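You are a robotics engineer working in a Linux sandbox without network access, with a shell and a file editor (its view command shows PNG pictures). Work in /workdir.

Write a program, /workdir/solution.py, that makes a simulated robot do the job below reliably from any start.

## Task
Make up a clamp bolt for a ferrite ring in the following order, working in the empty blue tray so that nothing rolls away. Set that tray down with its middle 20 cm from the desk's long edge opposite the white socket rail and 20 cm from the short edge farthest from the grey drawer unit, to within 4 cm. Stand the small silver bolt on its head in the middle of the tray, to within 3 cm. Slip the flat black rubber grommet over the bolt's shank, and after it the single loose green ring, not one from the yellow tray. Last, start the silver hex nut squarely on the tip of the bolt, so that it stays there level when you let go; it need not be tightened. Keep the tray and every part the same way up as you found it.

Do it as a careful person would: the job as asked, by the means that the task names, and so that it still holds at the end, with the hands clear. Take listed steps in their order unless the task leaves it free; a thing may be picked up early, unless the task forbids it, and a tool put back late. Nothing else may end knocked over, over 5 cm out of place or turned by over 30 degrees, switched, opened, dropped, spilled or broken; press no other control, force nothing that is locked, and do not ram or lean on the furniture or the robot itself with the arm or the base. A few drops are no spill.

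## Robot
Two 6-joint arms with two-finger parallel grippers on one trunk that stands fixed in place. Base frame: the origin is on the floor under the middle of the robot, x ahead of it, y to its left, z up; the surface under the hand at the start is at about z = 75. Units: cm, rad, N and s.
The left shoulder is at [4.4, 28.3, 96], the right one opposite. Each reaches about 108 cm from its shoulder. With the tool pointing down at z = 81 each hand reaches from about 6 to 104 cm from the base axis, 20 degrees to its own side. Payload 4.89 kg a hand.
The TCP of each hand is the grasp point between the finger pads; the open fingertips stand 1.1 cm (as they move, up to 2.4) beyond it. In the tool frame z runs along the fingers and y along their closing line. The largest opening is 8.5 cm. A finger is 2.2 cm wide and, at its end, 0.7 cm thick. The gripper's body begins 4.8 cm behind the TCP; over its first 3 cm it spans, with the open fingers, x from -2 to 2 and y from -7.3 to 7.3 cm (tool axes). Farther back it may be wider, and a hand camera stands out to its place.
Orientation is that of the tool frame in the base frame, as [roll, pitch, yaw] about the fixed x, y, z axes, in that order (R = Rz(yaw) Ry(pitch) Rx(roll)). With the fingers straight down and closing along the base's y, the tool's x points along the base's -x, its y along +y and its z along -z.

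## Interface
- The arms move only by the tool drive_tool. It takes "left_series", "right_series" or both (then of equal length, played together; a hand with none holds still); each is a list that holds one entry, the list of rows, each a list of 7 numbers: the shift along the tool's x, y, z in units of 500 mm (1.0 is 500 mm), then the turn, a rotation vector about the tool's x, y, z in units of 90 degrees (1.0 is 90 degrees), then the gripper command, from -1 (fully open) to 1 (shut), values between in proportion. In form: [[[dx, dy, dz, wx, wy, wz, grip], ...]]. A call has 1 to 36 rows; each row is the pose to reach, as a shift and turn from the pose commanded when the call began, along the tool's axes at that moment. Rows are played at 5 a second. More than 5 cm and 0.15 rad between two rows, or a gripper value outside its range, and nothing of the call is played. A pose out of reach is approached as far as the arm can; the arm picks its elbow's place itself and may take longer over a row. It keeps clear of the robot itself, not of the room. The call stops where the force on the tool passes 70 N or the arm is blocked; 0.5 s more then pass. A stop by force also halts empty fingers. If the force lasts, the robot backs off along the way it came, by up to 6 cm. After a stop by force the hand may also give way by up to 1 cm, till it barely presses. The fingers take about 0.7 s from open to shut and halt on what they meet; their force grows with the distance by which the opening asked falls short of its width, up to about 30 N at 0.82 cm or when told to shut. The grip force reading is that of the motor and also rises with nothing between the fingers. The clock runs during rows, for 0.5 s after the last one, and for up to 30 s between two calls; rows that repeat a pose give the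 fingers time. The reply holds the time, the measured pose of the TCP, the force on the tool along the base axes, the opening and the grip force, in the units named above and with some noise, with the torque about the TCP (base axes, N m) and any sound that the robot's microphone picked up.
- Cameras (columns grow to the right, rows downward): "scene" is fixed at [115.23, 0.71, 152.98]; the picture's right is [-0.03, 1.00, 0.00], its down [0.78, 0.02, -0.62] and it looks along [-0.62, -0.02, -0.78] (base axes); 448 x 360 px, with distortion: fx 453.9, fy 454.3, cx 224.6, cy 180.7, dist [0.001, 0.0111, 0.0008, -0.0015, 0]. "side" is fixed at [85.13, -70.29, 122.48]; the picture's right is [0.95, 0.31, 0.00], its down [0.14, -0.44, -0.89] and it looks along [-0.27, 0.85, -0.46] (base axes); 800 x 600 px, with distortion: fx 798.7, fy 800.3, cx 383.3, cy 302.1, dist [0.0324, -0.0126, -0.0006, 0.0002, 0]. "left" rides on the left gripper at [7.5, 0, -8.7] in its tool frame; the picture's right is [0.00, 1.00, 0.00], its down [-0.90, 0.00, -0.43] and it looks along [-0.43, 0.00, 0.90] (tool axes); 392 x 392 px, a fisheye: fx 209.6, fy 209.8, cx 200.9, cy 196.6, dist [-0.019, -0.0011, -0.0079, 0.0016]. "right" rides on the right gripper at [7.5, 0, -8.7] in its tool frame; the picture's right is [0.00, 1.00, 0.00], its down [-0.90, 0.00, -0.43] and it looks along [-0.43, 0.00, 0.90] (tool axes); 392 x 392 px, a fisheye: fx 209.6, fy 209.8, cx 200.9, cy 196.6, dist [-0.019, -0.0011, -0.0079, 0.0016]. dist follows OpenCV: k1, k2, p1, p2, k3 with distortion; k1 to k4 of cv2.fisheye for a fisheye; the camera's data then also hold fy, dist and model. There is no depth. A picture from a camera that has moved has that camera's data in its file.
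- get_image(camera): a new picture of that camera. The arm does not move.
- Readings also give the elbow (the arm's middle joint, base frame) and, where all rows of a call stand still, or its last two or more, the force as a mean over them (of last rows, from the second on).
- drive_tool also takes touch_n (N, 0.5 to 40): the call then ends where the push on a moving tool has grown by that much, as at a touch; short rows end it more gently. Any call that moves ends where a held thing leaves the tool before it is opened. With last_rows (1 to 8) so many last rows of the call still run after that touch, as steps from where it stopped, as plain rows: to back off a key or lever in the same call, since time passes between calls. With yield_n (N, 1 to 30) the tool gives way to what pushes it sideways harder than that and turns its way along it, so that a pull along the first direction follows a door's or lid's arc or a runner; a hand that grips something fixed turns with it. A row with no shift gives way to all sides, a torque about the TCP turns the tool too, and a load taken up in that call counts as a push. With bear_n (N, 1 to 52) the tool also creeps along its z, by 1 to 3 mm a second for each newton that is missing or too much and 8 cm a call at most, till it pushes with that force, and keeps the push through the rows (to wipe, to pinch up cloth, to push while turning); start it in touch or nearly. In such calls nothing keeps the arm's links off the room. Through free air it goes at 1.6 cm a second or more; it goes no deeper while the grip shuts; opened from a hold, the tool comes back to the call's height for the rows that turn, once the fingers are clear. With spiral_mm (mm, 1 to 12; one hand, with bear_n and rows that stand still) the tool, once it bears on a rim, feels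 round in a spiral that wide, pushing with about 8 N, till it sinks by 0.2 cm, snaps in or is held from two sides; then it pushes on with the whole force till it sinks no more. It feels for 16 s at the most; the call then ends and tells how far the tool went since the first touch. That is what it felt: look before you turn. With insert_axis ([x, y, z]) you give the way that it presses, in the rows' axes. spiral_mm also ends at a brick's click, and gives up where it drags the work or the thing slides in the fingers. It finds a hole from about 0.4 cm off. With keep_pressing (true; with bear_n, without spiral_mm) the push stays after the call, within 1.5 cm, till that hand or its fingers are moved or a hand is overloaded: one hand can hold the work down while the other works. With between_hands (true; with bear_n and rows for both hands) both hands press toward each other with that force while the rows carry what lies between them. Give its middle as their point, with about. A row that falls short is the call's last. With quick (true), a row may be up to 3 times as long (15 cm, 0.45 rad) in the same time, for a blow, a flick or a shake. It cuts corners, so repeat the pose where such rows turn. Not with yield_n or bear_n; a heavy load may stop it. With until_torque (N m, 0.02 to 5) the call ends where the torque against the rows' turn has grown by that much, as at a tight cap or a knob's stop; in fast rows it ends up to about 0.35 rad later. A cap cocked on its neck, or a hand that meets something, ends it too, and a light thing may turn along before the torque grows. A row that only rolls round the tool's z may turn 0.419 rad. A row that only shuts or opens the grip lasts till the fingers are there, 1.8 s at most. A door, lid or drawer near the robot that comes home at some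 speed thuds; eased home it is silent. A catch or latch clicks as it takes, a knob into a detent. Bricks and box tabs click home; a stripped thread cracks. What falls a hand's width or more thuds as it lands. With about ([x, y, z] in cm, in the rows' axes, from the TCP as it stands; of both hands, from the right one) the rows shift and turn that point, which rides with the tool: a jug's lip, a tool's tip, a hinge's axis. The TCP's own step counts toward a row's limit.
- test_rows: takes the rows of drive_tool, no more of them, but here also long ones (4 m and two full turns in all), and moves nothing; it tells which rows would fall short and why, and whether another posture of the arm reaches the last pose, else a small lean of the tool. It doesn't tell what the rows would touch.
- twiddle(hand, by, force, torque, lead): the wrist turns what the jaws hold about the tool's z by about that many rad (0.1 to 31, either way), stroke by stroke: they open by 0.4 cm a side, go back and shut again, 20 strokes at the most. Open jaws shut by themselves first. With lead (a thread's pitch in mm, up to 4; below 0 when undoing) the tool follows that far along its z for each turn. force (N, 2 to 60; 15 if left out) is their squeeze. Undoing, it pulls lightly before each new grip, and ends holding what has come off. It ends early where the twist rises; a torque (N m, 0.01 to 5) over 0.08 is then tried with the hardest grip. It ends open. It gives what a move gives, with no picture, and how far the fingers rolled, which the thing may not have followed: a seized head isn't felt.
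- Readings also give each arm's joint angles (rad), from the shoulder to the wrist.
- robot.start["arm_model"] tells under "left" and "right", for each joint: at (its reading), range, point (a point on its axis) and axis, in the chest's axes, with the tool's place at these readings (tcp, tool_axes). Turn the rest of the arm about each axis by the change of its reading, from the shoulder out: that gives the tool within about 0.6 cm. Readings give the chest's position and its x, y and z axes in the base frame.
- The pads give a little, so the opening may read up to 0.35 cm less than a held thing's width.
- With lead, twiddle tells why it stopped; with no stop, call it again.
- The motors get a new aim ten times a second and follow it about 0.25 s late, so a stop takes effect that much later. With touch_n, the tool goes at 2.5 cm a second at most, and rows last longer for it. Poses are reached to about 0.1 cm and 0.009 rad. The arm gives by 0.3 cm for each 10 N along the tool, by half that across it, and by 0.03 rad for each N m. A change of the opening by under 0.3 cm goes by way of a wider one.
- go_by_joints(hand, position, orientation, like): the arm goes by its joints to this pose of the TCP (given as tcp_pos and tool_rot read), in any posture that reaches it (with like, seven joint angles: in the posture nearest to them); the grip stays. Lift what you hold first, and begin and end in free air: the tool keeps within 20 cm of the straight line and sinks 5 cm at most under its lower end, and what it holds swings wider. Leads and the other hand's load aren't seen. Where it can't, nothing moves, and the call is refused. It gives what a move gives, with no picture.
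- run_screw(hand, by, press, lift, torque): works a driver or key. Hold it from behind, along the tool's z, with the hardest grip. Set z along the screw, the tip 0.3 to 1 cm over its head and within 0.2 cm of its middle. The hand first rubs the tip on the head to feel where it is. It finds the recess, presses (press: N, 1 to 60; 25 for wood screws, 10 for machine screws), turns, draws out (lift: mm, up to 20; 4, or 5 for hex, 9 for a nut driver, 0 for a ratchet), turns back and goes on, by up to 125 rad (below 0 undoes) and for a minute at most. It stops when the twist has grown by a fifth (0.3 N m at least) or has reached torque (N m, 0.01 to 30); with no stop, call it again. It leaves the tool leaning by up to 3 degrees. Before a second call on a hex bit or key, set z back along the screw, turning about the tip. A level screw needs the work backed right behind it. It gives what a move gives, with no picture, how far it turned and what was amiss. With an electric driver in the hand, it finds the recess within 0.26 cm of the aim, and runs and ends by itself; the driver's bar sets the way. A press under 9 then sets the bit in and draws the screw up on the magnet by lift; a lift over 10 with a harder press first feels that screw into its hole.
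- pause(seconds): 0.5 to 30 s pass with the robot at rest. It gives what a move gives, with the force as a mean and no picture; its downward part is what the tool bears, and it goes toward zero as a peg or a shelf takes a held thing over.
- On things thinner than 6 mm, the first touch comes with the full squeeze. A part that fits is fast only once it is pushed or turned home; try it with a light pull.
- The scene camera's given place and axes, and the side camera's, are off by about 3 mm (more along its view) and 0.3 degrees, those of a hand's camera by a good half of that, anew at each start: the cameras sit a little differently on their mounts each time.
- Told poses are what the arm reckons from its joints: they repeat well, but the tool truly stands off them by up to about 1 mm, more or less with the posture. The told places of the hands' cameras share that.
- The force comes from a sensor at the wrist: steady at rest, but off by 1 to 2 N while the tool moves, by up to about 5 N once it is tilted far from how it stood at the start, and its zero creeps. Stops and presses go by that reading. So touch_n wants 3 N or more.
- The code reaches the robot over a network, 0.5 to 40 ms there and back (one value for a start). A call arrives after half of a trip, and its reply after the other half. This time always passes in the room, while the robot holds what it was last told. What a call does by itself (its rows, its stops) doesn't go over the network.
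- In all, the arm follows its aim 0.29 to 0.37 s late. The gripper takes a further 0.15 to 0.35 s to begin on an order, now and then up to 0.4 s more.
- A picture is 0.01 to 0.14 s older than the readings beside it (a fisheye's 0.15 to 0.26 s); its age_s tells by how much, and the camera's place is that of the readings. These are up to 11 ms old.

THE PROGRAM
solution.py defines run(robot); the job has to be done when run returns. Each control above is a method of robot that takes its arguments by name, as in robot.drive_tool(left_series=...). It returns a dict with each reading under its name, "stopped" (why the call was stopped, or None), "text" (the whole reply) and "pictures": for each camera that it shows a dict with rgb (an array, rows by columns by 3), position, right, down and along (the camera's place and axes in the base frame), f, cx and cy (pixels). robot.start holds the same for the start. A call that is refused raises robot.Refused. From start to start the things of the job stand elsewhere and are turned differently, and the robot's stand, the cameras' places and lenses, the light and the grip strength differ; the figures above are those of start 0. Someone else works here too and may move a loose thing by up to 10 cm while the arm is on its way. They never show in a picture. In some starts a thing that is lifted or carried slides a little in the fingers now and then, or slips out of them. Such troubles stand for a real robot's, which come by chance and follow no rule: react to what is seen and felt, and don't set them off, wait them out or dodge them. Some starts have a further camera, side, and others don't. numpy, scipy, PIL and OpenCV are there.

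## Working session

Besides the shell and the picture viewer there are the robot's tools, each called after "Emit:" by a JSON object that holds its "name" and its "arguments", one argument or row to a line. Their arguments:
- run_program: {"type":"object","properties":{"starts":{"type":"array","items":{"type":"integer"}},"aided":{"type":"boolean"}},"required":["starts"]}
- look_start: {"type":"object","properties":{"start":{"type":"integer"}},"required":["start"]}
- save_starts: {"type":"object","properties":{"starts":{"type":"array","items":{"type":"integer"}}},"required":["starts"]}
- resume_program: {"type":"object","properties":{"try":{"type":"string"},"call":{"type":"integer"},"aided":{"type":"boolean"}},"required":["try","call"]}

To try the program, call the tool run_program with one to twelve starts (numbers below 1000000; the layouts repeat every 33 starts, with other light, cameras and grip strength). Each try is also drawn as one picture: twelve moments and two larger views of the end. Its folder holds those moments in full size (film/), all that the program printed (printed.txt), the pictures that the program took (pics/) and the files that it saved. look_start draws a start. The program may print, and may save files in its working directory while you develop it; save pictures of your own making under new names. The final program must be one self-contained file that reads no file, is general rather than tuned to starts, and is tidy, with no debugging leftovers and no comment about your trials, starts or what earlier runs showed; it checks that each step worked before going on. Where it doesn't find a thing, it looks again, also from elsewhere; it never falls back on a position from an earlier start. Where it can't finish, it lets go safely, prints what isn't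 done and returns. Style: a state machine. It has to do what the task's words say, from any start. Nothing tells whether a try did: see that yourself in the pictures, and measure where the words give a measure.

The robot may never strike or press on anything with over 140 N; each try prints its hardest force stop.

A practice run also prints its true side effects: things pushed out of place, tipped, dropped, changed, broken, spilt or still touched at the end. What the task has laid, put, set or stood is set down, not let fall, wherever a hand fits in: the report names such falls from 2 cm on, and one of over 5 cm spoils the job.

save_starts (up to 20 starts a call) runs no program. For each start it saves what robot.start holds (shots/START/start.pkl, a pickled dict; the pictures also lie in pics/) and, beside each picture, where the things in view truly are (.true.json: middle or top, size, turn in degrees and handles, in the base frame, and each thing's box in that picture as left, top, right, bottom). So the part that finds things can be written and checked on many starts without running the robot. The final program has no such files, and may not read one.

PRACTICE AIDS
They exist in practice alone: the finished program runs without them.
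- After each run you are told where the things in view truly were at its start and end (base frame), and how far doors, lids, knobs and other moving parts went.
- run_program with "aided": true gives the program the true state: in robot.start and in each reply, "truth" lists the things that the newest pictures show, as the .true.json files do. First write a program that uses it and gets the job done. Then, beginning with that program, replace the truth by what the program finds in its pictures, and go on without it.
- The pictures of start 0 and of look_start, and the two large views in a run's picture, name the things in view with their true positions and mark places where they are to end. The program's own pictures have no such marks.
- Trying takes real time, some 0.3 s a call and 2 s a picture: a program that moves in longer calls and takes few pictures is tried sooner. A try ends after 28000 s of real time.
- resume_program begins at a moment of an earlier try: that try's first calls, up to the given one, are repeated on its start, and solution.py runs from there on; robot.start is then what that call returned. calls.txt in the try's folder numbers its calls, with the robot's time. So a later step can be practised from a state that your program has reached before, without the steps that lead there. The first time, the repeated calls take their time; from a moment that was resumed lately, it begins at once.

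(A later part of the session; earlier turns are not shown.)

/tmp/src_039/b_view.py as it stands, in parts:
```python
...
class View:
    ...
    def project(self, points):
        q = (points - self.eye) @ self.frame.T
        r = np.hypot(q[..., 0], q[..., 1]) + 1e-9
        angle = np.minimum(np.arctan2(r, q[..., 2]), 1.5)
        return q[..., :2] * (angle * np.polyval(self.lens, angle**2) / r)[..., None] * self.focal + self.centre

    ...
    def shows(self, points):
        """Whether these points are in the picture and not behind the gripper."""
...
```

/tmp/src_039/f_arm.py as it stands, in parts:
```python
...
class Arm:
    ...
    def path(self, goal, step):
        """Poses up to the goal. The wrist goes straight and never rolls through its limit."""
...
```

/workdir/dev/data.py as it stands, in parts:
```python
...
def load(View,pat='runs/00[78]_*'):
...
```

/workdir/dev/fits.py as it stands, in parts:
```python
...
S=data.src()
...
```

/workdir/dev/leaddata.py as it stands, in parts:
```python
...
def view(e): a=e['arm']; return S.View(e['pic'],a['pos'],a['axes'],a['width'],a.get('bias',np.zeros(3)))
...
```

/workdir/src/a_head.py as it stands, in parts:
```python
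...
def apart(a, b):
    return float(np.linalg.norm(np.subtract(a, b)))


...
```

```bash
cd /workdir; cat src/d_match.py src/e_big.py
```

```text
@dataclass(frozen=True)
class Part:
    kind: str
    xy: np.ndarray
    z: float = DESK_Z  # the level that it stands on
    yaw: float = 0.0  # where a corner of its hexagon points, or the length of a fallen part
    match: float = 0.0  # the share of the picture's detail that its shape explains

    @property
    def name(self):
        return self.kind.split()[-1]

    @property
    def fallen(self):
        return self.kind != self.name

    @property
    def corners(self):
        return np.vstack([prism.corners(self.yaw) for prism in SHAPES[self.kind]]) + at(self.xy, self.z)


class Patch:
    """The bit of a picture around some parts. It explains the pixels by the parts' faces,
    each of whatever colour suits best, so that only their outlines count and not the light."""

    FINE = 2

    def __init__(self, view, parts, margin=3):
        self.view = view
        corners = np.vstack([part.corners for part in parts])
        outline = view.project(corners)
        self.low = np.floor(outline.min(0)).astype(int) - margin - 2
        self.size = np.ceil(outline.max(0)).astype(int) + margin + 3 - self.low
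        steps = [low + (np.arange(n * self.FINE) + 0.5) / self.FINE - 0.5 for low, n in zip(self.low, self.size)]
        rays = view.rays(np.stack(np.meshgrid(*steps), -1))
        self.slopes = np.float32(rays[..., :2] / np.minimum(rays[..., 2:], -0.05))
        self.grain = 1.2 * apart(corners.mean(0), view.eye) / view.focal[0] / self.FINE
        hull = np.zeros(self.size[::-1], np.uint8)
        cv2.fillConvexPoly(hull, cv2.convexHull(np.int32(np.round(outline - self.low))), 1)
        self.grid = np.stack(np.meshgrid(*map(np.arange, self.size)), -1) + self.low
        self.mask = cv2.distanceTransform(1 - hull, cv2.DIST_L2, 3) <= margin - 0.5
        self.palette = view.palette(corners.mean(0))
        clear = self.mask & (cv2.remap(view.painted, np.float32(self.grid), None, cv2.INTER_NEAREST) == 0)
        if clear.sum() > self.mask.sum() / 2:
            self.mask = clear
        self.u, self.v = np.meshgrid(*(np.linspace(-1, 1, n, dtype=np.float32) for n in self.size))
        self.ground = [np.ones_like(self.u), self.u, self.v, self.u**2, self.v**2, self.u * self.v]

    def disc(self, part, radius):
        """The pixels within this radius of the middle of a part's top."""
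        return np.linalg.norm(self.view.ground(self.grid, part.corners[:, 2].max()) - part.xy, axis=-1) < radius

    def pixels(self, spread=0):
        """The colours under the mask, for each shift of it by up to spread pixels."""
        size = self.size + 2 * spread
        middle = self.low - spread + (size - 1) / 2
        crop = cv2.getRectSubPix(self.view.rgb, tuple(size.tolist()), tuple(middle.tolist()), patchType=cv2.CV_32F)
        return sliding_window_view(light(crop) @ self.palette.T, self.mask.shape, (0, 1))[..., self.mask]

    def faces(self, parts, softness):
        """How much of each pixel each face takes up, found by slicing the parts from the top down."""
        slices = []
        for i, part in enumerate(parts):
            for j, prism in enumerate(SHAPES[part.kind]):
                for z in np.linspace(prism.top, prism.foot, int((prism.top - prism.foot) / 0.18) + 2):
                    slices.append((z, (i, j), part, prism))
        covered, faces = np.zeros(self.slopes.shape[:2], np.float32), {}
        for z, key, part, prism in sorted(slices, key=lambda s: -s[0] - s[2].z):
            xy = self.slopes * np.float32(part.z + z - self.view.eye[2]) + np.float32(self.view.eye[:2] - part.xy)
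            radius, depth = np.hypot(xy[..., 0], xy[..., 1]), -prism.outside(xy, part.yaw)
            if prism.hole:
                depth = np.minimum(depth, radius - prism.hole)
            new = np.maximum(np.clip(depth / self.grain + 0.5, 0, 1) - covered, 0)
            covered += new
            bore = (radius < (prism.radius + prism.hole) / 2) & (prism.hole > 0)
            shares = {"top": new} if z == prism.top else {"wall": new * ~bore, "bore": new * bore}
            if z == prism.foot:
                shares["through"] = (1 - covered) * bore
            for name, share in shares.items():
                if prism.hole or name in ("top", "wall"):
                    faces[*key, name] = faces.get((*key, name), 0) + share
        faces["rest"] = 1 - covered
        size, sigma = tuple(self.size.tolist()), softness * self.FINE
        return {k: cv2.resize(blur(f, sigma), size, interpolation=cv2.INTER_AREA) for k, f in faces.items()}

    def basis(self, parts, softness=1.0):
        faces = self.faces(parts, softness)
        rest = faces.pop("rest")
        columns = [rest * g for g in self.ground]
        for (_, _, name), share in faces.items():
            columns += [share * g for g in self.ground[:{"top": 3, "wall": 2}.get(name, 1)]]
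        return np.stack([c[self.mask] for c in columns], 1).astype(float)

    @staticmethod
    def left_over(pixels, basis):
        gram = basis.T @ basis + 1e-3 * np.eye(basis.shape[1])
        return pixels - pixels @ basis @ np.linalg.solve(gram, basis.T)

    def unexplained(self, pixels, parts=(), softness=1.0):
        plain = np.stack([g[self.mask] for g in self.ground], 1).astype(float)
        noise = 3e-5 * (self.palette**2).sum() * self.mask.sum()
        return (self.left_over(pixels, self.basis(parts, softness) if parts else plain) ** 2).sum((-1, -2)) + noise

    def share_explained(self, pixels, parts, softness=1.0):
        return 1 - self.unexplained(pixels, parts, softness) / self.unexplained(pixels)


def search(view, parts, within, swing=0.0):
    """Shift the parts together, by up to so many cm, and turn the first, to where they suit the picture best.
    It turns about the point that lies swing behind its middle."""
    lead = parts[0]
    place, sides = at(lead.xy, lead.z + 0.4), SHAPES[lead.kind][0].sides
    spread = int(np.ceil(within * view.focal[0] / apart(place, view.eye)))
    yaws = lead.yaw + np.arange({0: 1, 4: 18, 6: 3}[sides]) * np.pi / 9
    trials = [[replace(lead, xy=lead.xy + swing * (unit(yaw) - unit(lead.yaw)), yaw=yaw), *parts[1:]] for yaw in yaws]
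    patch = Patch(view, sum(trials, []))
    pixels = patch.pixels(spread)
    detail = patch.unexplained(pixels)
    scores = np.array([1 - patch.unexplained(pixels, trial) / detail for trial in trials])
    weights = detail**0.6 if sides == 4 else 1.0  # or else a long part is matched to one end of itself
    k, dv, du = np.unravel_index((scores * weights).argmax(), scores.shape)
    shift = view.ground(view.project(place) + [du - spread, dv - spread], place[2]) - lead.xy
    found = [replace(p, xy=p.xy + shift, match=float(scores[k, dv, du])) for p in trials[k]]
    if lead.kind == "fallen bolt" and not swing:  # a glaring head suits any yaw, so the shank is sought all around it
        return search(view, found, 0.4, 0.8)
    return found


def refine(view, parts):
    """Fit place and turn to a fraction of a pixel: of the last part, and of those under it as one."""
    patch = Patch(view, parts)
    pixels = patch.pixels()[0, 0]

    def moved(q):
        steps = [q[1:4]] * (len(parts) - 1) + [q[-3:]]
        return [replace(p, xy=p.xy + d[:2], yaw=p.yaw + 2 * d[2]) for p, d in zip(parts, steps)]

    def miss(q):
        return np.append(patch.left_over(pixels, patch.basis(moved(q), 1 + 2 * q[0])), 0.02 * q)

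    def slopes(q):
        here = miss(q)
        return np.stack([(miss(q + 0.004 * e) - here) / 0.004 for e in np.eye(len(q))], 1)

    limit = np.array([0.3] + [0.4] * 3 * len(parts[:2]))
    q = least_squares(miss, 0 * limit, slopes, (-limit, limit), x_scale=0.05, xtol=3e-3, ftol=1e-3, max_nfev=12).x
    match = float(patch.share_explained(pixels, moved(q), 1 + 2 * q[0]))
    return [replace(p, match=match) for p in moved(q)]


def colours(view, part):
    """The colour of a part's top faces and that of its surroundings."""
    patch = Patch(view, [part], 4)
    patch.palette = np.eye(3)
    faces, pixels = patch.faces([part], 1.0), patch.pixels()[0, 0] ** (1 / 1.4)
    top = sum(share for key, share in faces.items() if key[-1] == "top")
    return [pixels @ w / (w.sum() + 1e-9) + 0.02 for w in (top[patch.mask] ** 4, faces["rest"][patch.mask] ** 4)]


def colour_suits(view, part):
    top, rest = colours(view, part)
    red, green, blue = top
    brassy, greenish = (green - blue) / (green + blue), green > 1.08 * max(red, blue)
    if part.name == "ring":
        in_yellow_tray = rest[1] > max(0.8 * rest[0], 1.7 * rest[2])
        return greenish and not in_yellow_tray
    if part.name == "grommet" and part.z > DESK_Z:
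        return top.max() < min(0.7 * rest.max(), 2.0 * top.min()) and not greenish
    if part.name == "grommet":
        return top.mean() < min(0.62 * rest.mean(), 0.5) and top.max() < 1.6 * top.min() and not greenish
    if part.name == "spacer":
        return brassy > 0.025 and green < 1.02 * red < 1.5 * green or top.min() > 0.97  # glare makes brass white
    if part.fallen:  # it mirrors what is around it
        return not greenish
    return brassy < 0.07 and top.max() < 1.33 * top.min() and top.mean() > 0.55 * rest.mean()


def identify(view, xy, z, kinds):
    """The kind of part that a spot is likeliest to be. Only what has plain ground around it counts."""
    fits = []
    for kind in kinds:
        part, = search(view, [Part(kind, np.array(xy, float), z)], 1.0)
        if part.match > 0.3 and colour_suits(view, part):
            part, = refine(view, [part])
            wide = Patch(view, [part], 10 if z == DESK_Z else 6)
            fits.append(replace(part, match=float(wide.share_explained(wide.pixels()[0, 0], [part]))))
    best = max(fits, key=lambda p: p.match, default=None)
    return best if best and best.match > LEAST_MATCH[best.kind] else None


def gain(patch, parts, fewer):
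    """How much of what the fewer parts leave unexplained is explained by these."""
    pixels = patch.pixels()[0, 0]
    return float(1 - patch.unexplained(pixels, parts) / patch.unexplained(pixels, fewer))


def polish(part, score, steps):
    """Shift and turn a part by ever smaller steps to where it scores best."""
    for step in steps:
        part = max((replace(part, xy=part.xy + step * np.array(d)) for d in product((0, -1, 1), repeat=2)), key=score)
        if part.kind == "nut":
            part = max((replace(part, yaw=part.yaw + 2.6 * step * k) for k in (0, -1, 1, 2)), key=score)
    return part


def find_ring(view, ring, nut):
    """The ring near this place, or None. It is sought by its hue, and fitted by its outer edges."""
    hues = view.hues()
    ring, = search(hues, [ring], 1.2)
    red, green, blue = colours(hues, ring)[0]
    if ring.match < 0.5 or green < 1.03 * max(red, blue):
        return None
    patch = Patch(view, [ring], 6)
    for steps in ((0.2, 0.1), (0.1, 0.05, 0.025)):
        patch.mask = patch.disc(ring, 1.6) & ~patch.disc(ring, 0.85) & ~patch.disc(replace(nut, xy=ring.xy), 0.75)
        ring = polish(ring, lambda part: patch.share_explained(patch.pixels()[0, 0], [part]), steps)
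    return ring


def find_tip(view, bolt, ring):
    """The bolt, by the end of it that shines in the ring's dark bore."""
    patch = Patch(view, [ring])
    patch.mask = patch.disc(ring, 0.66)
    pixels = patch.pixels()[0, 0]

    def score(part):
        faces = patch.faces([part, ring], 1.0)
        tip, shank, rim = faces[0, 1, "top"], faces[0, 1, "wall"], faces[1, 0, "top"]
        columns = [patch.ground[0], tip, rim, *(shank * g for g in patch.ground[:4])]
        return -(patch.left_over(pixels, np.stack([c[patch.mask] for c in columns], 1).astype(float)) ** 2).sum()

    bolt = max((replace(bolt, xy=ring.xy + 0.1 * np.array(d)) for d in product(range(-3, 4), repeat=2)), key=score)
    return polish(bolt, score, (0.05, 0.025, 0.012))


def find_nut(view, stack, nut):
    """The nut wherever on top of the stack it suits best, with its gain as the match."""
    ring = stack[-1]
    nuts = [replace(nut, xy=ring.xy + 0.2 * np.array(d)) for d in product(range(-5, 6), repeat=2) if np.hypot(*d) < 5.2]
    patch = Patch(view, [*nuts, ring])

    def score(part):
        return patch.share_explained(patch.pixels()[0, 0], [*stack, part])

    patch.mask = patch.disc(ring, 1.0)
    nut = max(nuts, key=score)
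    patch.mask |= patch.disc(nut, 0.72)
    nut = polish(nut, score, (0.1, 0.05, 0.025, 0.012))
    return replace(nut, match=gain(patch, [*stack, nut], stack))


def upper_stack(view, xy):
    """The stack around a ring that a picture shows near a place. The nut's gain tells whether that is there."""
    bolt, grommet, ring, nut = (Part(kind, xy, TRAY_FLOOR + seat) for kind, seat in SEATS.items())
    ring = find_ring(view, ring, nut)
    if not ring:
        return []
    bolt = find_tip(view, bolt, ring)
    stack = [bolt, replace(grommet, xy=bolt.xy), ring]
    return [*stack, find_nut(view, stack, nut)]


def lower_stack(view, xy):
    """The bolt that a picture shows near a place, and the grommet, whose gain tells whether that is there."""
    parts = [Part(kind, xy, TRAY_FLOOR + SEATS[kind]) for kind in ("bolt", "grommet")]
    one, two = (refine(view, search(view, parts[:count], 1.2)) for count in (1, 2))
    grommet = replace(two[1], match=gain(Patch(view, one + two, 2), two, one))
    bolt = two[0] if grommet.match > LEAST_GAIN else one[0]
    return [bolt, grommet] if bolt.match > 0.6 else []


def read_stack(views, xy, within):
    """The parts that two opposite views show stacked near a place, and how far apart the views put them."""
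    for read, verdict in ((upper_stack, np.mean), (lower_stack, min)):
        first, second = (read(view, xy) for view in views)
        if first and second and apart(first[-2].xy, second[-2].xy) < within:
            stack = [replace(a, xy=(a.xy + b.xy) / 2, match=min(a.match, b.match)) for a, b in zip(first, second)]
            whole = verdict([first[-1].match, second[-1].match]) > LEAST_GAIN
            return stack if whole else stack[:-1], second[-2].xy - first[-2].xy
    return [], None


@dataclass(frozen=True)
class Frame:
    """A place and a turn on the desk: the desk's near corner, or the tray's middle."""

    xy: np.ndarray
    yaw: float

    def local(self, xy):
        return turned(xy - self.xy, -self.yaw)

    def place(self, local):
        return self.xy + turned(local, self.yaw)


def find_corner(view):
    """The desk's corner that points at the robot, with the desk in its first quadrant."""
    cell, edge = 0.4, 70
    rgb, seen, xy = view.from_above(view.eye[:2] - 50, view.eye[:2] + 50, DESK_Z, cell)
    red, green, _ = np.moveaxis(blur(rgb, 1.0) + 20, -1, 0)
    wood = np.where(seen, np.clip((red - green) / (red + green), -0.05, 0.15), np.nan).astype(np.float32)
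    best = 0.0, None
    for yaw in np.radians(np.arange(-90, 0, 1.0)):
        grid = Frame(view.eye[:2], yaw).place(xy - view.eye[:2])
        index = np.float32((grid - xy[0, 0]) / cell)
        upright = cv2.remap(wood, index[..., 1], index[..., 0], cv2.INTER_LINEAR, borderValue=np.nan)
        steps = [np.nan_to_num(np.roll(upright, -2, axis) - np.roll(upright, 2, axis)) for axis in (0, 1)]
        steps = np.tanh(np.array(steps) / 0.05)
        score = np.minimum(cv2.blur(steps[0], (edge, 3), anchor=(0, 1)), cv2.blur(steps[1], (3, edge), anchor=(1, 0)))
        if score.max() > best[0]:
            best = score.max(), Frame(grid.reshape(-1, 2)[score.argmax()], yaw)
    if best[0] < 0.45:
        return None
    local = best[1].local(xy)
    quadrants = [seen & np.all(np.abs(local - middle) < 6, -1) for middle in ((8, 8), (8, -8), (-8, 8), (-8, -8))]
    desk, *floor = [np.median(wood[q]) for q in quadrants if q.any()]
    return best[1] if len(floor) >= 2 and desk > max(floor) + 0.03 else None


def blue_footprint(view):
    """What looks blue both at the level of the tray's rim and at that of its foot: (blue, seen, places)."""
    blue = seen = True
    for z in (DESK_Z, DESK_Z + TRAY_HEIGHT):
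        rgb, shown, xy = view.from_above(view.eye[:2] - 32, view.eye[:2] + 32, z, 0.1)
        red, green, b = np.moveaxis(np.float32(rgb) + 8, -1, 0)
        mask = np.uint8(shown & (b > 1.25 * red) & (b > 1.1 * green))
        outlines = cv2.findContours(mask, cv2.RETR_EXTERNAL, cv2.CHAIN_APPROX_SIMPLE)[0]
        filled = cv2.drawContours(mask, outlines, -1, 1, cv2.FILLED) > 0  # glare and shade inside have no hue
        blue, seen = blue & filled, seen & shown
    return blue, seen, xy


def tray_is_there(view, tray):
    blue, seen, xy = blue_footprint(view)
    beyond = (np.abs(tray.local(xy)) - TRAY_HALF).max(-1)
    inside, outside = seen & (beyond < -0.7), seen & (beyond > 0.7) & (beyond < 2.5)
    return (inside & ~blue).sum() <= 0.25 * inside.sum() and (outside & blue).sum() <= 0.1 * outside.sum()


def blue_patches(view):
    """Broad blue things as (area, Frame, size), the largest first."""
    blue, _, xy = blue_footprint(view)
    disc = cv2.getStructuringElement(cv2.MORPH_ELLIPSE, (21, 21))
    blue = cv2.morphologyEx(np.uint8(blue), cv2.MORPH_CLOSE, np.ones((5, 5), np.uint8))
    blue, patches = cv2.morphologyEx(blue, cv2.MORPH_OPEN, disc), []
    for outline in cv2.findContours(blue, cv2.RETR_EXTERNAL, cv2.CHAIN_APPROX_NONE)[0]:
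        middle, size, angle = cv2.minAreaRect(np.float32(xy[outline[:, 0, 1], outline[:, 0, 0]]))
        frame = Frame(np.array(middle), np.radians(angle + 90 * (size[0] < size[1])))
        patches.append((cv2.contourArea(outline) / 100, frame, np.sort(size)[::-1]))
    return sorted(patches, key=lambda p: -p[0])


def find_tray(view):
    for area, frame, size in blue_patches(view):
        if np.all(np.abs(size - 2 * TRAY_HALF) < 0.8) and area > 0.8 * size.prod():
            return frame
    return None
```

```bash
cd /workdir; cat src/f_arm.py; cat dev/rec.py; cat dev/drops.py; cat dev/x30.py; cat /tmp/edge1.py
```

```text
@dataclass(frozen=True)
class Pose:
    """The fingers point down and close across the heading; a tilt leans them along the heading."""

    pos: np.ndarray
    heading: float
    tilt: float = 0.0

    @property
    def axes(self):
        (c, s), (ct, st) = unit(self.heading), unit(self.tilt)
        return np.array([[-ct * c, -s, st * c], [-ct * s, c, st * s], [-st, 0.0, -ct]])

    def shifted(self, xy=(0.0, 0.0), z=0.0):
        return replace(self, pos=self.pos + at(xy, z))

    @staticmethod
    def putting(offset, place, heading, tilt=0.0):
        """The pose that puts a point, given in the tool frame, at a place."""
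        return Pose(place - Pose(place, heading, tilt).axes @ offset, heading, tilt)

    @staticmethod
    def gripping(xy, z, heading, tilt, opening):
        """The pose that has the fingers around xy with their lowest, rounded, corner at z."""
        radius, side = 0.4, np.clip(tilt / 0.1, -1, 1)
        pose = Pose.putting([0.45 * side, 0, fingertip(opening) - radius], at(xy, z + radius), heading, tilt)
        return pose.shifted(z=(FINGER_HALF - radius - 0.45) * abs(np.sin(tilt)))


def turn_between(axes, other):
    return Rotation.from_matrix(axes.T @ other).as_rotvec()


class Arm:
    """One arm with its gripper and its camera."""

    def __init__(self, robot, name):
        self.robot, self.name = robot, name
        model, chest = robot.start["arm_model"][name], np.array(robot.start["chest position"])
        point, axis = np.array(model["point"]), np.array(model["axis"])
        self.base = chest + point[0]
        self.length = sum(np.linalg.norm(np.cross(point[b] - point[a], axis[1])) for a, b in ((1, 3), (3, 4)))
        self.sidestep = (point[5] - point[0]) @ axis[1]
        self.link = abs((point[6] - point[5]) @ axis[5])
        self.hand = abs((model["tcp"] - point[5]) @ axis[6])
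        self.asked = FULL_OPENING
        self.load = None  # the opening on the thing that is held
        self.bias = np.zeros(3)  # how far off its camera is told to be, in the tool frame
        self.read(robot.start)
        self.camera = self.in_hand(robot.start["pictures"][name]["position"])

    def read(self, reply, place=None, frame=None):
        """The arm scatters about its aim. Rows count from that aim, so the pose follows the readings only in part."""
        self.tcp = np.array(reply[f"{self.name}_tcp_pos"], float)
        self.axes = Rotation.from_euler("xyz", reply[f"{self.name}_tool_rot"]).as_matrix()
        self.opening = reply[f"{self.name}_width"]
        if place is None or reply["stopped"] or apart(place, self.tcp) > 0.2:
            place, frame = self.tcp, self.axes
        self.frame = frame = frame @ Rotation.from_rotvec(0.3 * turn_between(frame, self.axes)).as_matrix()
        heading, tilt = np.arctan2(-frame[0, 1], frame[1, 1]), np.arctan2(-frame[2, 0], -frame[2, 2])
        self.pose = Pose(place + 0.3 * (self.tcp - place), heading, tilt)

    def in_hand(self, point):
        return (point - self.tcp) @ self.axes

    def wrist(self, pose):
        return pose.pos - self.hand * pose.axes[:, 2] - self.base

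    def bearing(self, wrist):
        """The heading of the plane in which the arm bends."""
        return np.arctan2(wrist[1], wrist[0]) - np.arcsin(np.clip(self.sidestep / np.hypot(*wrist[:2]), -1, 1))

    def strain(self, pose):
        """How awkward a pose is for this arm: infinite if out of reach."""
        wrist, axes = self.wrist(pose), pose.axes
        c, s = unit(self.bearing(wrist))
        x, y, z = axes[:, 2]
        link = np.array([-z * c, -z * s, x * c + y * s])
        link /= np.linalg.norm(link)
        stretch = apart(wrist, self.link * link + self.sidestep * np.array([-s, c, 0])) / self.length
        roll = abs(np.arctan2(axes[:, 1] @ link, -axes[:, 0] @ link))
        excess = max((stretch - 0.97) / 0.02, (roll - 2.8) / 0.12)  # 1 at the very end of the reach or of the roll
        if stretch < 0.3 or excess > 1:
            return np.inf
        return 0.5 * stretch + 0.03 * roll + (LAST_RESORT + 3 * excess) * (excess > 0)

    def can_roll(self, poses):
        """Whether the wrist gets from each of these headings to the next by the short way."""
        rolls = [wrap(p.heading - self.bearing(self.wrist(p))) for p in poses]
        return max(np.abs(rolls)) < 2.7 and np.all(np.abs(np.diff(rolls)) < np.pi)

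    def path(self, goal, step):
        """Poses up to the goal. The wrist goes straight and never rolls through its limit."""
        ends = self.pose, goal
        wrists = [self.wrist(p) for p in ends]
        rolls = [wrap(p.heading - self.bearing(w)) for p, w in zip(ends, wrists)]
        turn = abs(rolls[1] + self.bearing(wrists[1]) - rolls[0] - self.bearing(wrists[0]))
        lean = abs(goal.tilt - self.pose.tilt)
        length = apart(*wrists) + self.hand * (lean + turn * max(abs(p.tilt) for p in ends))
        count = int(np.ceil(max(length / step, (np.hypot(turn, lean) + 0.3 * apart(*wrists) / 50) / 0.13, 1)))
        first, last = ([*w[:2], p.pos[2], r, p.tilt] for w, p, r in zip(wrists, ends, rolls))
        poses = []
        for *wrist, z, roll, tilt in np.linspace(first, last, count + 1)[1:]:
            heading = self.bearing(wrist) + roll
            poses.append(Pose(at(self.base[:2] + wrist + self.hand * np.sin(tilt) * unit(heading), z), heading, tilt))
        return poses

    def drive(self, places, frames=None, openings=None, **options):
        """Play these rows in one call; tells why the robot stopped it, if it did."""
        frames = frames or [self.frame] * len(places)
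        openings = [self.asked] * len(places) if openings is None else openings
        self.asked = openings[-1]
        rows = np.array([
            [*(place - self.pose.pos) @ self.frame / 50, *turn_between(self.frame, frame) / (np.pi / 2),
             1 - 2 * opening / FULL_OPENING]
            for place, frame, opening in zip(places, frames, openings)]).tolist()
        try:
            reply = self.robot.drive_tool(**{f"{self.name}_series": [rows]}, **options)
        except self.robot.Refused as refusal:
            raise Setback(f"the move was refused: {refusal}") from refusal
        self.read(reply, places[-1], frames[-1])
        lost = "left the tool" in str(reply["stopped"])
        if self.load and (lost or self.opening < self.load - min(0.25, 0.6 * self.load)):
            self.load = None
            raise Setback("the load slipped out of the fingers")
        return reply["stopped"]

    def move(self, goal, step=4.5):
        while True:
            poses = self.path(goal, step)
            rows = poses[:33] + poses[:33][-1:] * 3
            stopped = self.drive([p.pos for p in rows], [p.axes for p in rows])
            if stopped or apart(self.pose.pos, rows[-1].pos) > 1.0:
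                raise Setback(f"the {self.name} arm did not get there: {stopped or 'out of reach'}")
            if len(poses) <= 33:
                return

    def travel(self, goal, opening=FULL_OPENING):
        """Take the empty hand somewhere, well above the things on the desk."""
        if self.pose.pos[2] < CLEAR_Z - 0.3:
            self.move(self.pose.shifted(z=CLEAR_Z + 1 - self.pose.pos[2]))
        self.asked = opening
        if goal.pos[2] < CLEAR_Z - 0.3:
            self.move(goal.shifted(z=CLEAR_Z + 1 - goal.pos[2]))
        self.move(goal)

    def settle(self, goal, offset):
        """Come down to a pose again and again till a point of the load, given in the tool frame, is right in place."""
        for attempt in range(8):
            if attempt:
                self.move(goal.shifted(z=0.3))
            self.move(goal)
            if apart((self.tcp + self.axes @ offset)[:2], (goal.pos + goal.axes @ offset)[:2]) < 0.03:
                return

    def lower(self, z, beyond=0.6):
        """Go slowly straight down to a height, and a little beyond, till something is touched.
        Returns how far above that height the touch was, or None if there was none."""
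        height = np.inf
        for _ in range(4):
            depth = self.pose.pos[2] - z + beyond
            depths = np.linspace(0, depth, int(np.clip(depth / 0.06, 1, 36)) + 1)[1:]
            if not self.drive([self.pose.shifted(z=-d).pos for d in depths], touch_n=4):
                return None
            before, height = height, self.tcp[2] - z
            if height < 0.2 or before - height < 0.1:
                break
        return height

    def close(self, width):
        """Grip a thing of about this width; tells whether that is what the fingers met.
        They close by small steps, as a light part would jump and sit askew if they struck it."""
        steps = np.arange(max(width - 0.6, 0.0), self.asked - 0.3, 0.33)[::-1]
        openings = np.append(np.repeat(steps, 4), [steps[-1]] * 4)[-36:]
        self.drive([self.pose.pos] * len(openings), openings=openings)
        self.load = self.opening if max(width - 0.15, 0.1) < self.opening < width + 0.15 else None
        return self.load is not None

    def release(self, gap=1.0):
        self.asked, self.load = min(self.opening + gap, FULL_OPENING), None
        self.drive([self.pose.pos] * 7)

    def park(self):
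        self.travel(Pose(np.array([45.0, 1.25 * self.base[1], DESK_Z + 23]), 0.0))

    def look(self):
        picture = self.robot.get_image(camera=self.name)["pictures"][self.name]
        return View(picture, self.tcp, self.axes, self.opening, self.bias)




# ---------------- dev recorder ----------------
import pickle as _pk, sys as _sys, time as _time, traceback as _tb
_LOG = []; _T = {}; _ST = {"t": 0.0, "calls": 0}
_NM = {'M6 bolt': 'bolt', 'rubber grommet': 'grommet', 'green ferrite ring': 'ring', 'M6 nut': 'nut', 'brass spacer': 'spacer', 'blue board tray': 'tray'}
def _upd(rep):
    for t in rep.get('truth') or []:
        if t['name'] in _NM and 'centre' in t: _T[_NM[t['name']]] = t
def _tr():
    return ' '.join(f"{k[0]}({t['centre'][0]},{t['centre'][1]},{t['centre'][2]}{'' if not t.get('tilt') else ',T%d' % t['tilt']})" for k, t in sorted(_T.items()) if k != 'spacer')
class _Robot:
    def __init__(s, r): s.r = r; s.start = r.start; s.Refused = r.Refused; _upd(r.start)
    def get_image(s, **k):
        _ST['calls'] += 1; rep = s.r.get_image(**k); _upd(rep); _ST['pic'] = rep['pictures'][k['camera']]; return rep
    def drive_tool(s, **k):
        _ST['calls'] += 1; rep = s.r.drive_tool(**k); _upd(rep); _ST['t'] = rep['time']; _ST['rep'] = rep
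        j = _ST.get('job')
        if j and j.hold and j.hold.kind in _T and any(_NM.get(t['name']) == j.hold.kind for t in rep.get('truth') or []):
            n = j.arm.name; R = Rotation.from_euler('xyz', rep[n + '_tool_rot']).as_matrix(); t = _T[j.hold.kind]
            o = (np.array(t['centre']) - rep[n + '_tcp_pos']) @ R
            if _ST.get('hold') is not j.hold: _ST['hold'] = j.hold; _ST['o'] = o
            if np.linalg.norm(o - _ST['o']) > (0.24 if j.hold.kind != 'tray' else .6): _say('SLIDE', j.hold.kind, (o - _ST['o']).round(2), 'tilt', t['tilt'], 'w', rep[n + '_width']); _print('SLIDE', _OUT[-1]); _ST['o'] = o
        if rep['stopped'] and 'changed by as much' not in rep['stopped']: _say('STOP', rep['stopped'], rep['text'][-300:].replace('\n', ' '))
        return rep
    def __getattr__(s, n): return getattr(s.r, n)
def _say(*a): _OUT.append(f"[{_ST['calls']} {_ST['t']:.0f}s] " + ' '.join(str(x) for x in a))
_OUT = []
_look = Arm.look
def _look2(self):
    v = _look(self); f = _sys._getframe(1); names = []
    while f and len(names) < 3:
        if not f.f_code.co_name.startswith(('_', '<', 'run')): names.append(f.f_code.co_name)
        f = f.f_back
    _LOG.append(dict(tag='/'.join(names[::-1]), cam=self.name, pic=_ST['pic'], T=dict(_T), call=_ST['calls'], fits=[], arm=dict(pos=self.tcp, axes=self.axes, width=self.opening, bias=self.bias.copy())))
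    return v
Arm.look = _look2
_refine = refine
def refine(view, parts, *a, **k):
    out = _refine(view, parts, *a, **k)
    _LOG[-1]['fits'].append([dict(vars(p)) for p in out])
    _say(f"  #{len(_LOG)-1} {_LOG[-1]['tag']}", ' '.join(f"{p.kind}({p.xy[0]:.2f},{p.xy[1]:.2f})" for p in out), f"m{out[0].match:.2f}")
    return out
def _wrap(cls, name, fmt):
    f = getattr(cls, name)
    def g(self, *a, **k):
        r = f(self, *a, **k); _say(name, fmt(self, a, r)); return r
    g.__code__ = g.__code__.replace(co_name='_' + name); setattr(cls, name, g)
_wrap(Arm, 'lower', lambda s, a, r: f"{s.name} {None if r is None else round(r, 2)} at {s.tcp.round(2)} F{_ST['rep'][s.name + '_contact_force']} h{s.pose.heading:.2f} t{s.pose.tilt:.2f}")
_mv = Arm.move
def _move(self, goal, *a):
    was = self.pose
    try: return _mv(self, goal, *a)
    except Setback as x:
        if 'get there' in str(x): _say('MOVEFAIL', self.name, was, goal, self.strain(goal), self.tcp, _ST['rep']['text'][:900].replace('\n', ' '))
        raise
Arm.move = _move
_wrap(Arm, 'close', lambda s, a, r: f"{r} w{s.opening} gf{_ST['rep'][s.name + '_gripper_force']}")
for _n in ('find_desk', 'survey', 'set_tray', 'stand_bolt', 'mount', 'take_off_nut', 'inspect', 'let_go'):
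    _wrap(Job, _n, lambda s, a, r: f"{a} -> {r.name} {_tr()}")
_rs = read_stack
def read_stack(views, xy, w):
    r = _rs(views, xy, w); j = _ST['job']
    _LOG[-1]['fits'].append([dict(vars(p)) for p in r[0]]); _LOG[-1]['pair'] = True
    _say('read_stack', ' '.join(f'{p.kind[0]}{(p.xy - j.axis).round(2)}m{p.match:.2f}' for p in r[0]), 'par', None if r[1] is None else r[1].round(2), 'axis', j.axis.round(2), 'bias', j.fitter.bias.round(2))
    return r
_wrap(Job, 'pick', lambda s, a, r: f"{a[0].kind} {a[1].arm.name} h{a[1].heading:.2f} t{a[1].tilt:.2f} al{a[1].along} turns{len(a[1].turns)} -> {r.round(2)} {_tr()}")
_wrap(Job, 'scan', lambda s, a, r: f"{a}")
_wrap(Job, 'locate', lambda s, a, r: f"{a} {r[0].kind} {r[0].xy.round(2)} m{r[0].match:.2f}")
_fn = find_nut
def find_nut(*a):
    r = _fn(*a); _say('  nut gain', round(r.match, 2), (r.xy - _ST['job'].axis).round(2)); return r
_ji = Job.__init__
def _jinit(self, r): _ji(self, r); _ST['job'] = self
Job.__init__ = _jinit
_print = print
def print(*a):
    _say('PRINT', *a)
    if not str(a[0]).startswith('held'): _print(f"[{_ST['calls']}]", *a)
_run = run
def run(robot):
    t = _time.process_time()
    try: _run(_Robot(robot))
    except Exception: _print(_tb.format_exc()[-1500:])
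    finally:
        _pk.dump(_LOG, open('log.pkl', 'wb')); open('trace.txt', 'w').write('\n'.join(_OUT) + '\n')
        _print(_tr(), 'calls', _ST['calls'], 'pics', len(_LOG), 'cpu', round(_time.process_time() - t))
# deliberate releases: _DROPS = [(kind, where, tilt)], each used once, in order per kind
Job.TRIES=30
_rng=None
_carry=Job.carry
def _carry2(self,xy,heading,tilt):
    global _rng
    if _rng is None: _rng=np.random.default_rng(int(abs(_T['spacer']['centre'][0]*10) if 'spacer' in _T else 0)+int(self.corner.xy[0]*10)+int(_T['nut']['centre'][0]*10)+_SEED)
    k=self.hold.kind; d=next((d for d in _DROPS if d[0]==k),None)
    if not d or (k!='bolt' and apart(xy,self.axis)>.01): return _carry(self,xy,heading,tilt)
    _DROPS.remove(d); _,where,lean=d; arm=self.arm; r=SHAPES[k][0].radius
    side=unit(_rng.integers(4)*np.pi/2).round(); wall=side*TRAY_HALF+side[::-1]*TRAY_HALF*_rng.uniform(-.8,.8)
    p={'desk':wall+6*side,'tray':TRAY_HALF*_rng.uniform(-.6,.6,2),'inner':wall-(r+.3)*side,'outer':wall+(r+.15)*side,'rim':wall+_rng.uniform(-.4,.2)*side,
       'corner':np.sign(_rng.normal(size=2))*(TRAY_HALF-r-.35)}.get(where)
    p=self.tray.place(p) if p is not None else self.axis+where*unit(_rng.uniform(0,6.3))
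    hs=_rng.permutation(HEADINGS)
    h=next(h for h in hs if np.isfinite(arm.strain(Pose.putting(self.hold.offset,at(p,78.),h,lean))))
    _carry(self,p,h,lean)
    if lean: arm.move(Pose.putting(self.hold.offset,at(p,76.6),h,lean),1.)
    arm.asked=arm.opening+1.; arm.load=None; arm.drive([arm.pose.pos]*8)
    _ST['drop']=d
    raise Setback(f'test drop {d}')
Job.carry=_carry2
_insp=Job.inspect
def _insp2(self):
    r=_insp(self)
    if 'drop' in _ST:
        t=_T[_ST.pop('drop')[0]]; _print('   lies',self.tray and self.tray.local(np.array(t['centre'][:2])).round(1),t['centre'][2],'tilt',t.get('tilt'),r.name,len(self.stack))
    return _END(self,r)
Job.inspect=_insp2
def _quick_desk(self):
    import pickle
    d=[t for t in self.arms[0].robot.start['truth'] if t['name']=='desk top']
    c=np.array(d[0]['top'][:2]) if d else np.array([120.2,21.2]); yaw=np.radians(-45)
    self.corner=Frame(c-turned(DESK_SIZE/2,yaw),yaw)
    self.spots=[Spot(np.array(_T[k]['centre'][:2]),COLOURS[k],3.) for k in COLOURS if k in _T]
    self.tray_leads=[(160,np.array(_T['tray']['centre'][:2]))]
    return State.SET_TRAY
Job.find_desk=_quick_desk
# deliberate releases: _DROPS = [(kind, where, tilt)], each used once, in order per kind
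Job.TRIES=30
_rng=None
_carry=Job.carry
def _carry2(self,xy,heading,tilt):
    global _rng
    if _rng is None: _rng=np.random.default_rng(int(abs(_T['spacer']['centre'][0]*10) if 'spacer' in _T else 0)+int(self.corner.xy[0]*10)+int(_T['nut']['centre'][0]*10)+_SEED)
    k=self.hold.kind; d=next((d for d in _DROPS if d[0]==k),None)
    if not d or (k!='bolt' and apart(xy,self.axis)>.01): return _carry(self,xy,heading,tilt)
    _DROPS.remove(d); _,where,lean=d; arm=self.arm; r=SHAPES[k][0].radius
    side=unit(_rng.integers(4)*np.pi/2).round(); wall=side*TRAY_HALF+side[::-1]*TRAY_HALF*_rng.uniform(-.8,.8)
    p={'desk':wall+6*side,'tray':TRAY_HALF*_rng.uniform(-.6,.6,2),'inner':wall-(r+.3)*side,'outer':wall+(r+.15)*side,'rim':wall+_rng.uniform(-.4,.2)*side,
       'corner':np.sign(_rng.normal(size=2))*(TRAY_HALF-r-.35)}.get(where)
    p=self.tray.place(p) if p is not None else self.axis+where*unit(_rng.uniform(0,6.3))
    hs=_rng.permutation(HEADINGS)
    h=next(h for h in hs if np.isfinite(arm.strain(Pose.putting(self.hold.offset,at(p,78.),h,lean))))
    _carry(self,p,h,lean)
    if lean: arm.move(Pose.putting(self.hold.offset,at(p,76.6),h,lean),1.)
    arm.asked=arm.opening+1.; arm.load=None; arm.drive([arm.pose.pos]*8)
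    _ST['drop']=d
    raise Setback(f'test drop {d}')
Job.carry=_carry2
_insp=Job.inspect
def _insp2(self):
    r=_insp(self)
    if 'drop' in _ST:
        t=_T[_ST.pop('drop')[0]]; _print('   lies',self.tray and self.tray.local(np.array(t['centre'][:2])).round(1),t['centre'][2],'tilt',t.get('tilt'),r.name,len(self.stack))
    return _END(self,r)
Job.inspect=_insp2
_SEED=0
_DROPS=[('bolt','tray',-.8),('bolt','desk',-.8)]
def _END(j,r):
    if r is State.ADD_GROMMET:
        _print('   stands',_T['bolt'])
        if not _DROPS: return State.DONE
    return r
Job.TRIES=8
import sys; sys.path.insert(0,'/workdir/dev')
from mock import *
for run,k in (('034_start383','nut'),('032_start222','grommet')):
    L=pickle.load(open(f'/workdir/runs/{run}/log.pkl','rb')); n=0
    for i,e in enumerate(L):
        if k in e['T'] and (e['T'][k].get('tilt') or 0)>60 and 'look_closely' in e['tag']:
            v=view(e); c=np.array(e['T'][k]['centre'])
            if v.shows(c[None])[0] and S.apart(c,v.eye)<22 and n<8:
                n+=1; j,_,_=job(run,i,3 if k=='nut' else 1); z=75.2; seed=c[:2]+.2
                u=j.uncluttered(v,z,S.Part(k,seed,z)); o=[]
                for kk in (k,'fallen '+k):
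                    p,=S.search(u,[S.Part(kk,seed,z)],1.0); ok=S.colour_suits(u,p); p,=S.refine(u,[p]); w=S.Patch(u,[p],6)
                    o.append(f"{kk} {float(w.share_explained(w.pixels()[0,0],[p])):.2f}{' ' if ok else 'x'} {(p.xy-c[:2]).round(2)} {np.degrees(p.yaw)%180:.0f}")
                print(run,i,*o,[(s.colour,round(s.weight,2)) for s in j.spots_in(v)[0] if S.apart(s.xy,c[:2])<2])
```

```bash
cd /workdir; cat dev/mock.py; cat > /tmp/edge2.py <<'EOF'
import sys; sys.path.insert(0,'/workdir/dev')
from mock import *
import cv2
rows=[]
for run,k in (('034_start383','nut'),('032_start222','grommet')):
    L=pickle.load(open(f'/workdir/runs/{run}/log.pkl','rb')); n=0; row=[];row2=[]
    for i,e in enumerate(L):
        if k in e['T'] and (e['T'][k].get('tilt') or 0)>60 and 'look_closely' in e['tag']:
            v=view(e); c=np.array(e['T'][k]['centre'])
            if v.shows(c[None])[0] and S.apart(c,v.eye)<22 and n<6:
                n+=1
                uv=v.project(c); crop=cv2.getRectSubPix(v.rgb,(64,64),tuple(uv.tolist()))
                row.append(cv2.resize(crop,(256,256),interpolation=cv2.INTER_CUBIC))
                f=np.float32(crop)+8; f=f/f.mean(-1,keepdims=True)*110
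                row2.append(cv2.resize(np.uint8(np.clip(f,0,255)),(256,256),interpolation=cv2.INTER_CUBIC))
    while len(row)<6: row.append(row[0]*0); row2.append(row[0]*0)
    rows+= [np.hstack(row),np.hstack(row2)]
cv2.imwrite('/tmp/v.png',np.vstack(rows)[...,::-1])
EOF
python /tmp/edge2.py
```

```text
import sys; sys.path.insert(0,'/workdir/dev')
from fits import *
class R:
    def __init__(s,n): s.start=pickle.load(open(f'/workdir/shots/{n%33}/start.pkl','rb'))
def job(run,i,stack=0):
    L=pickle.load(open(f'/workdir/runs/{run}/log.pkl','rb')); e=L[i]; j=S.Job(R(int(run.split('start')[1].split('_')[0])))
    k=max(k for k in range(i) if 'locate_tray' in L[k]['tag']); j.tray=S.find_tray(view(L[k]))
    j.corner=S.Frame(np.array([0.,-7.]),-np.pi/4); j.arm=j.fitter=j.arms[0]
    j.axis=np.array(e['T']['bolt']['centre'][:2]); j.stack=[S.Part(k,j.axis,75.2+s) for k,s in S.SEATS.items()][:stack]
    return j,e,L
```

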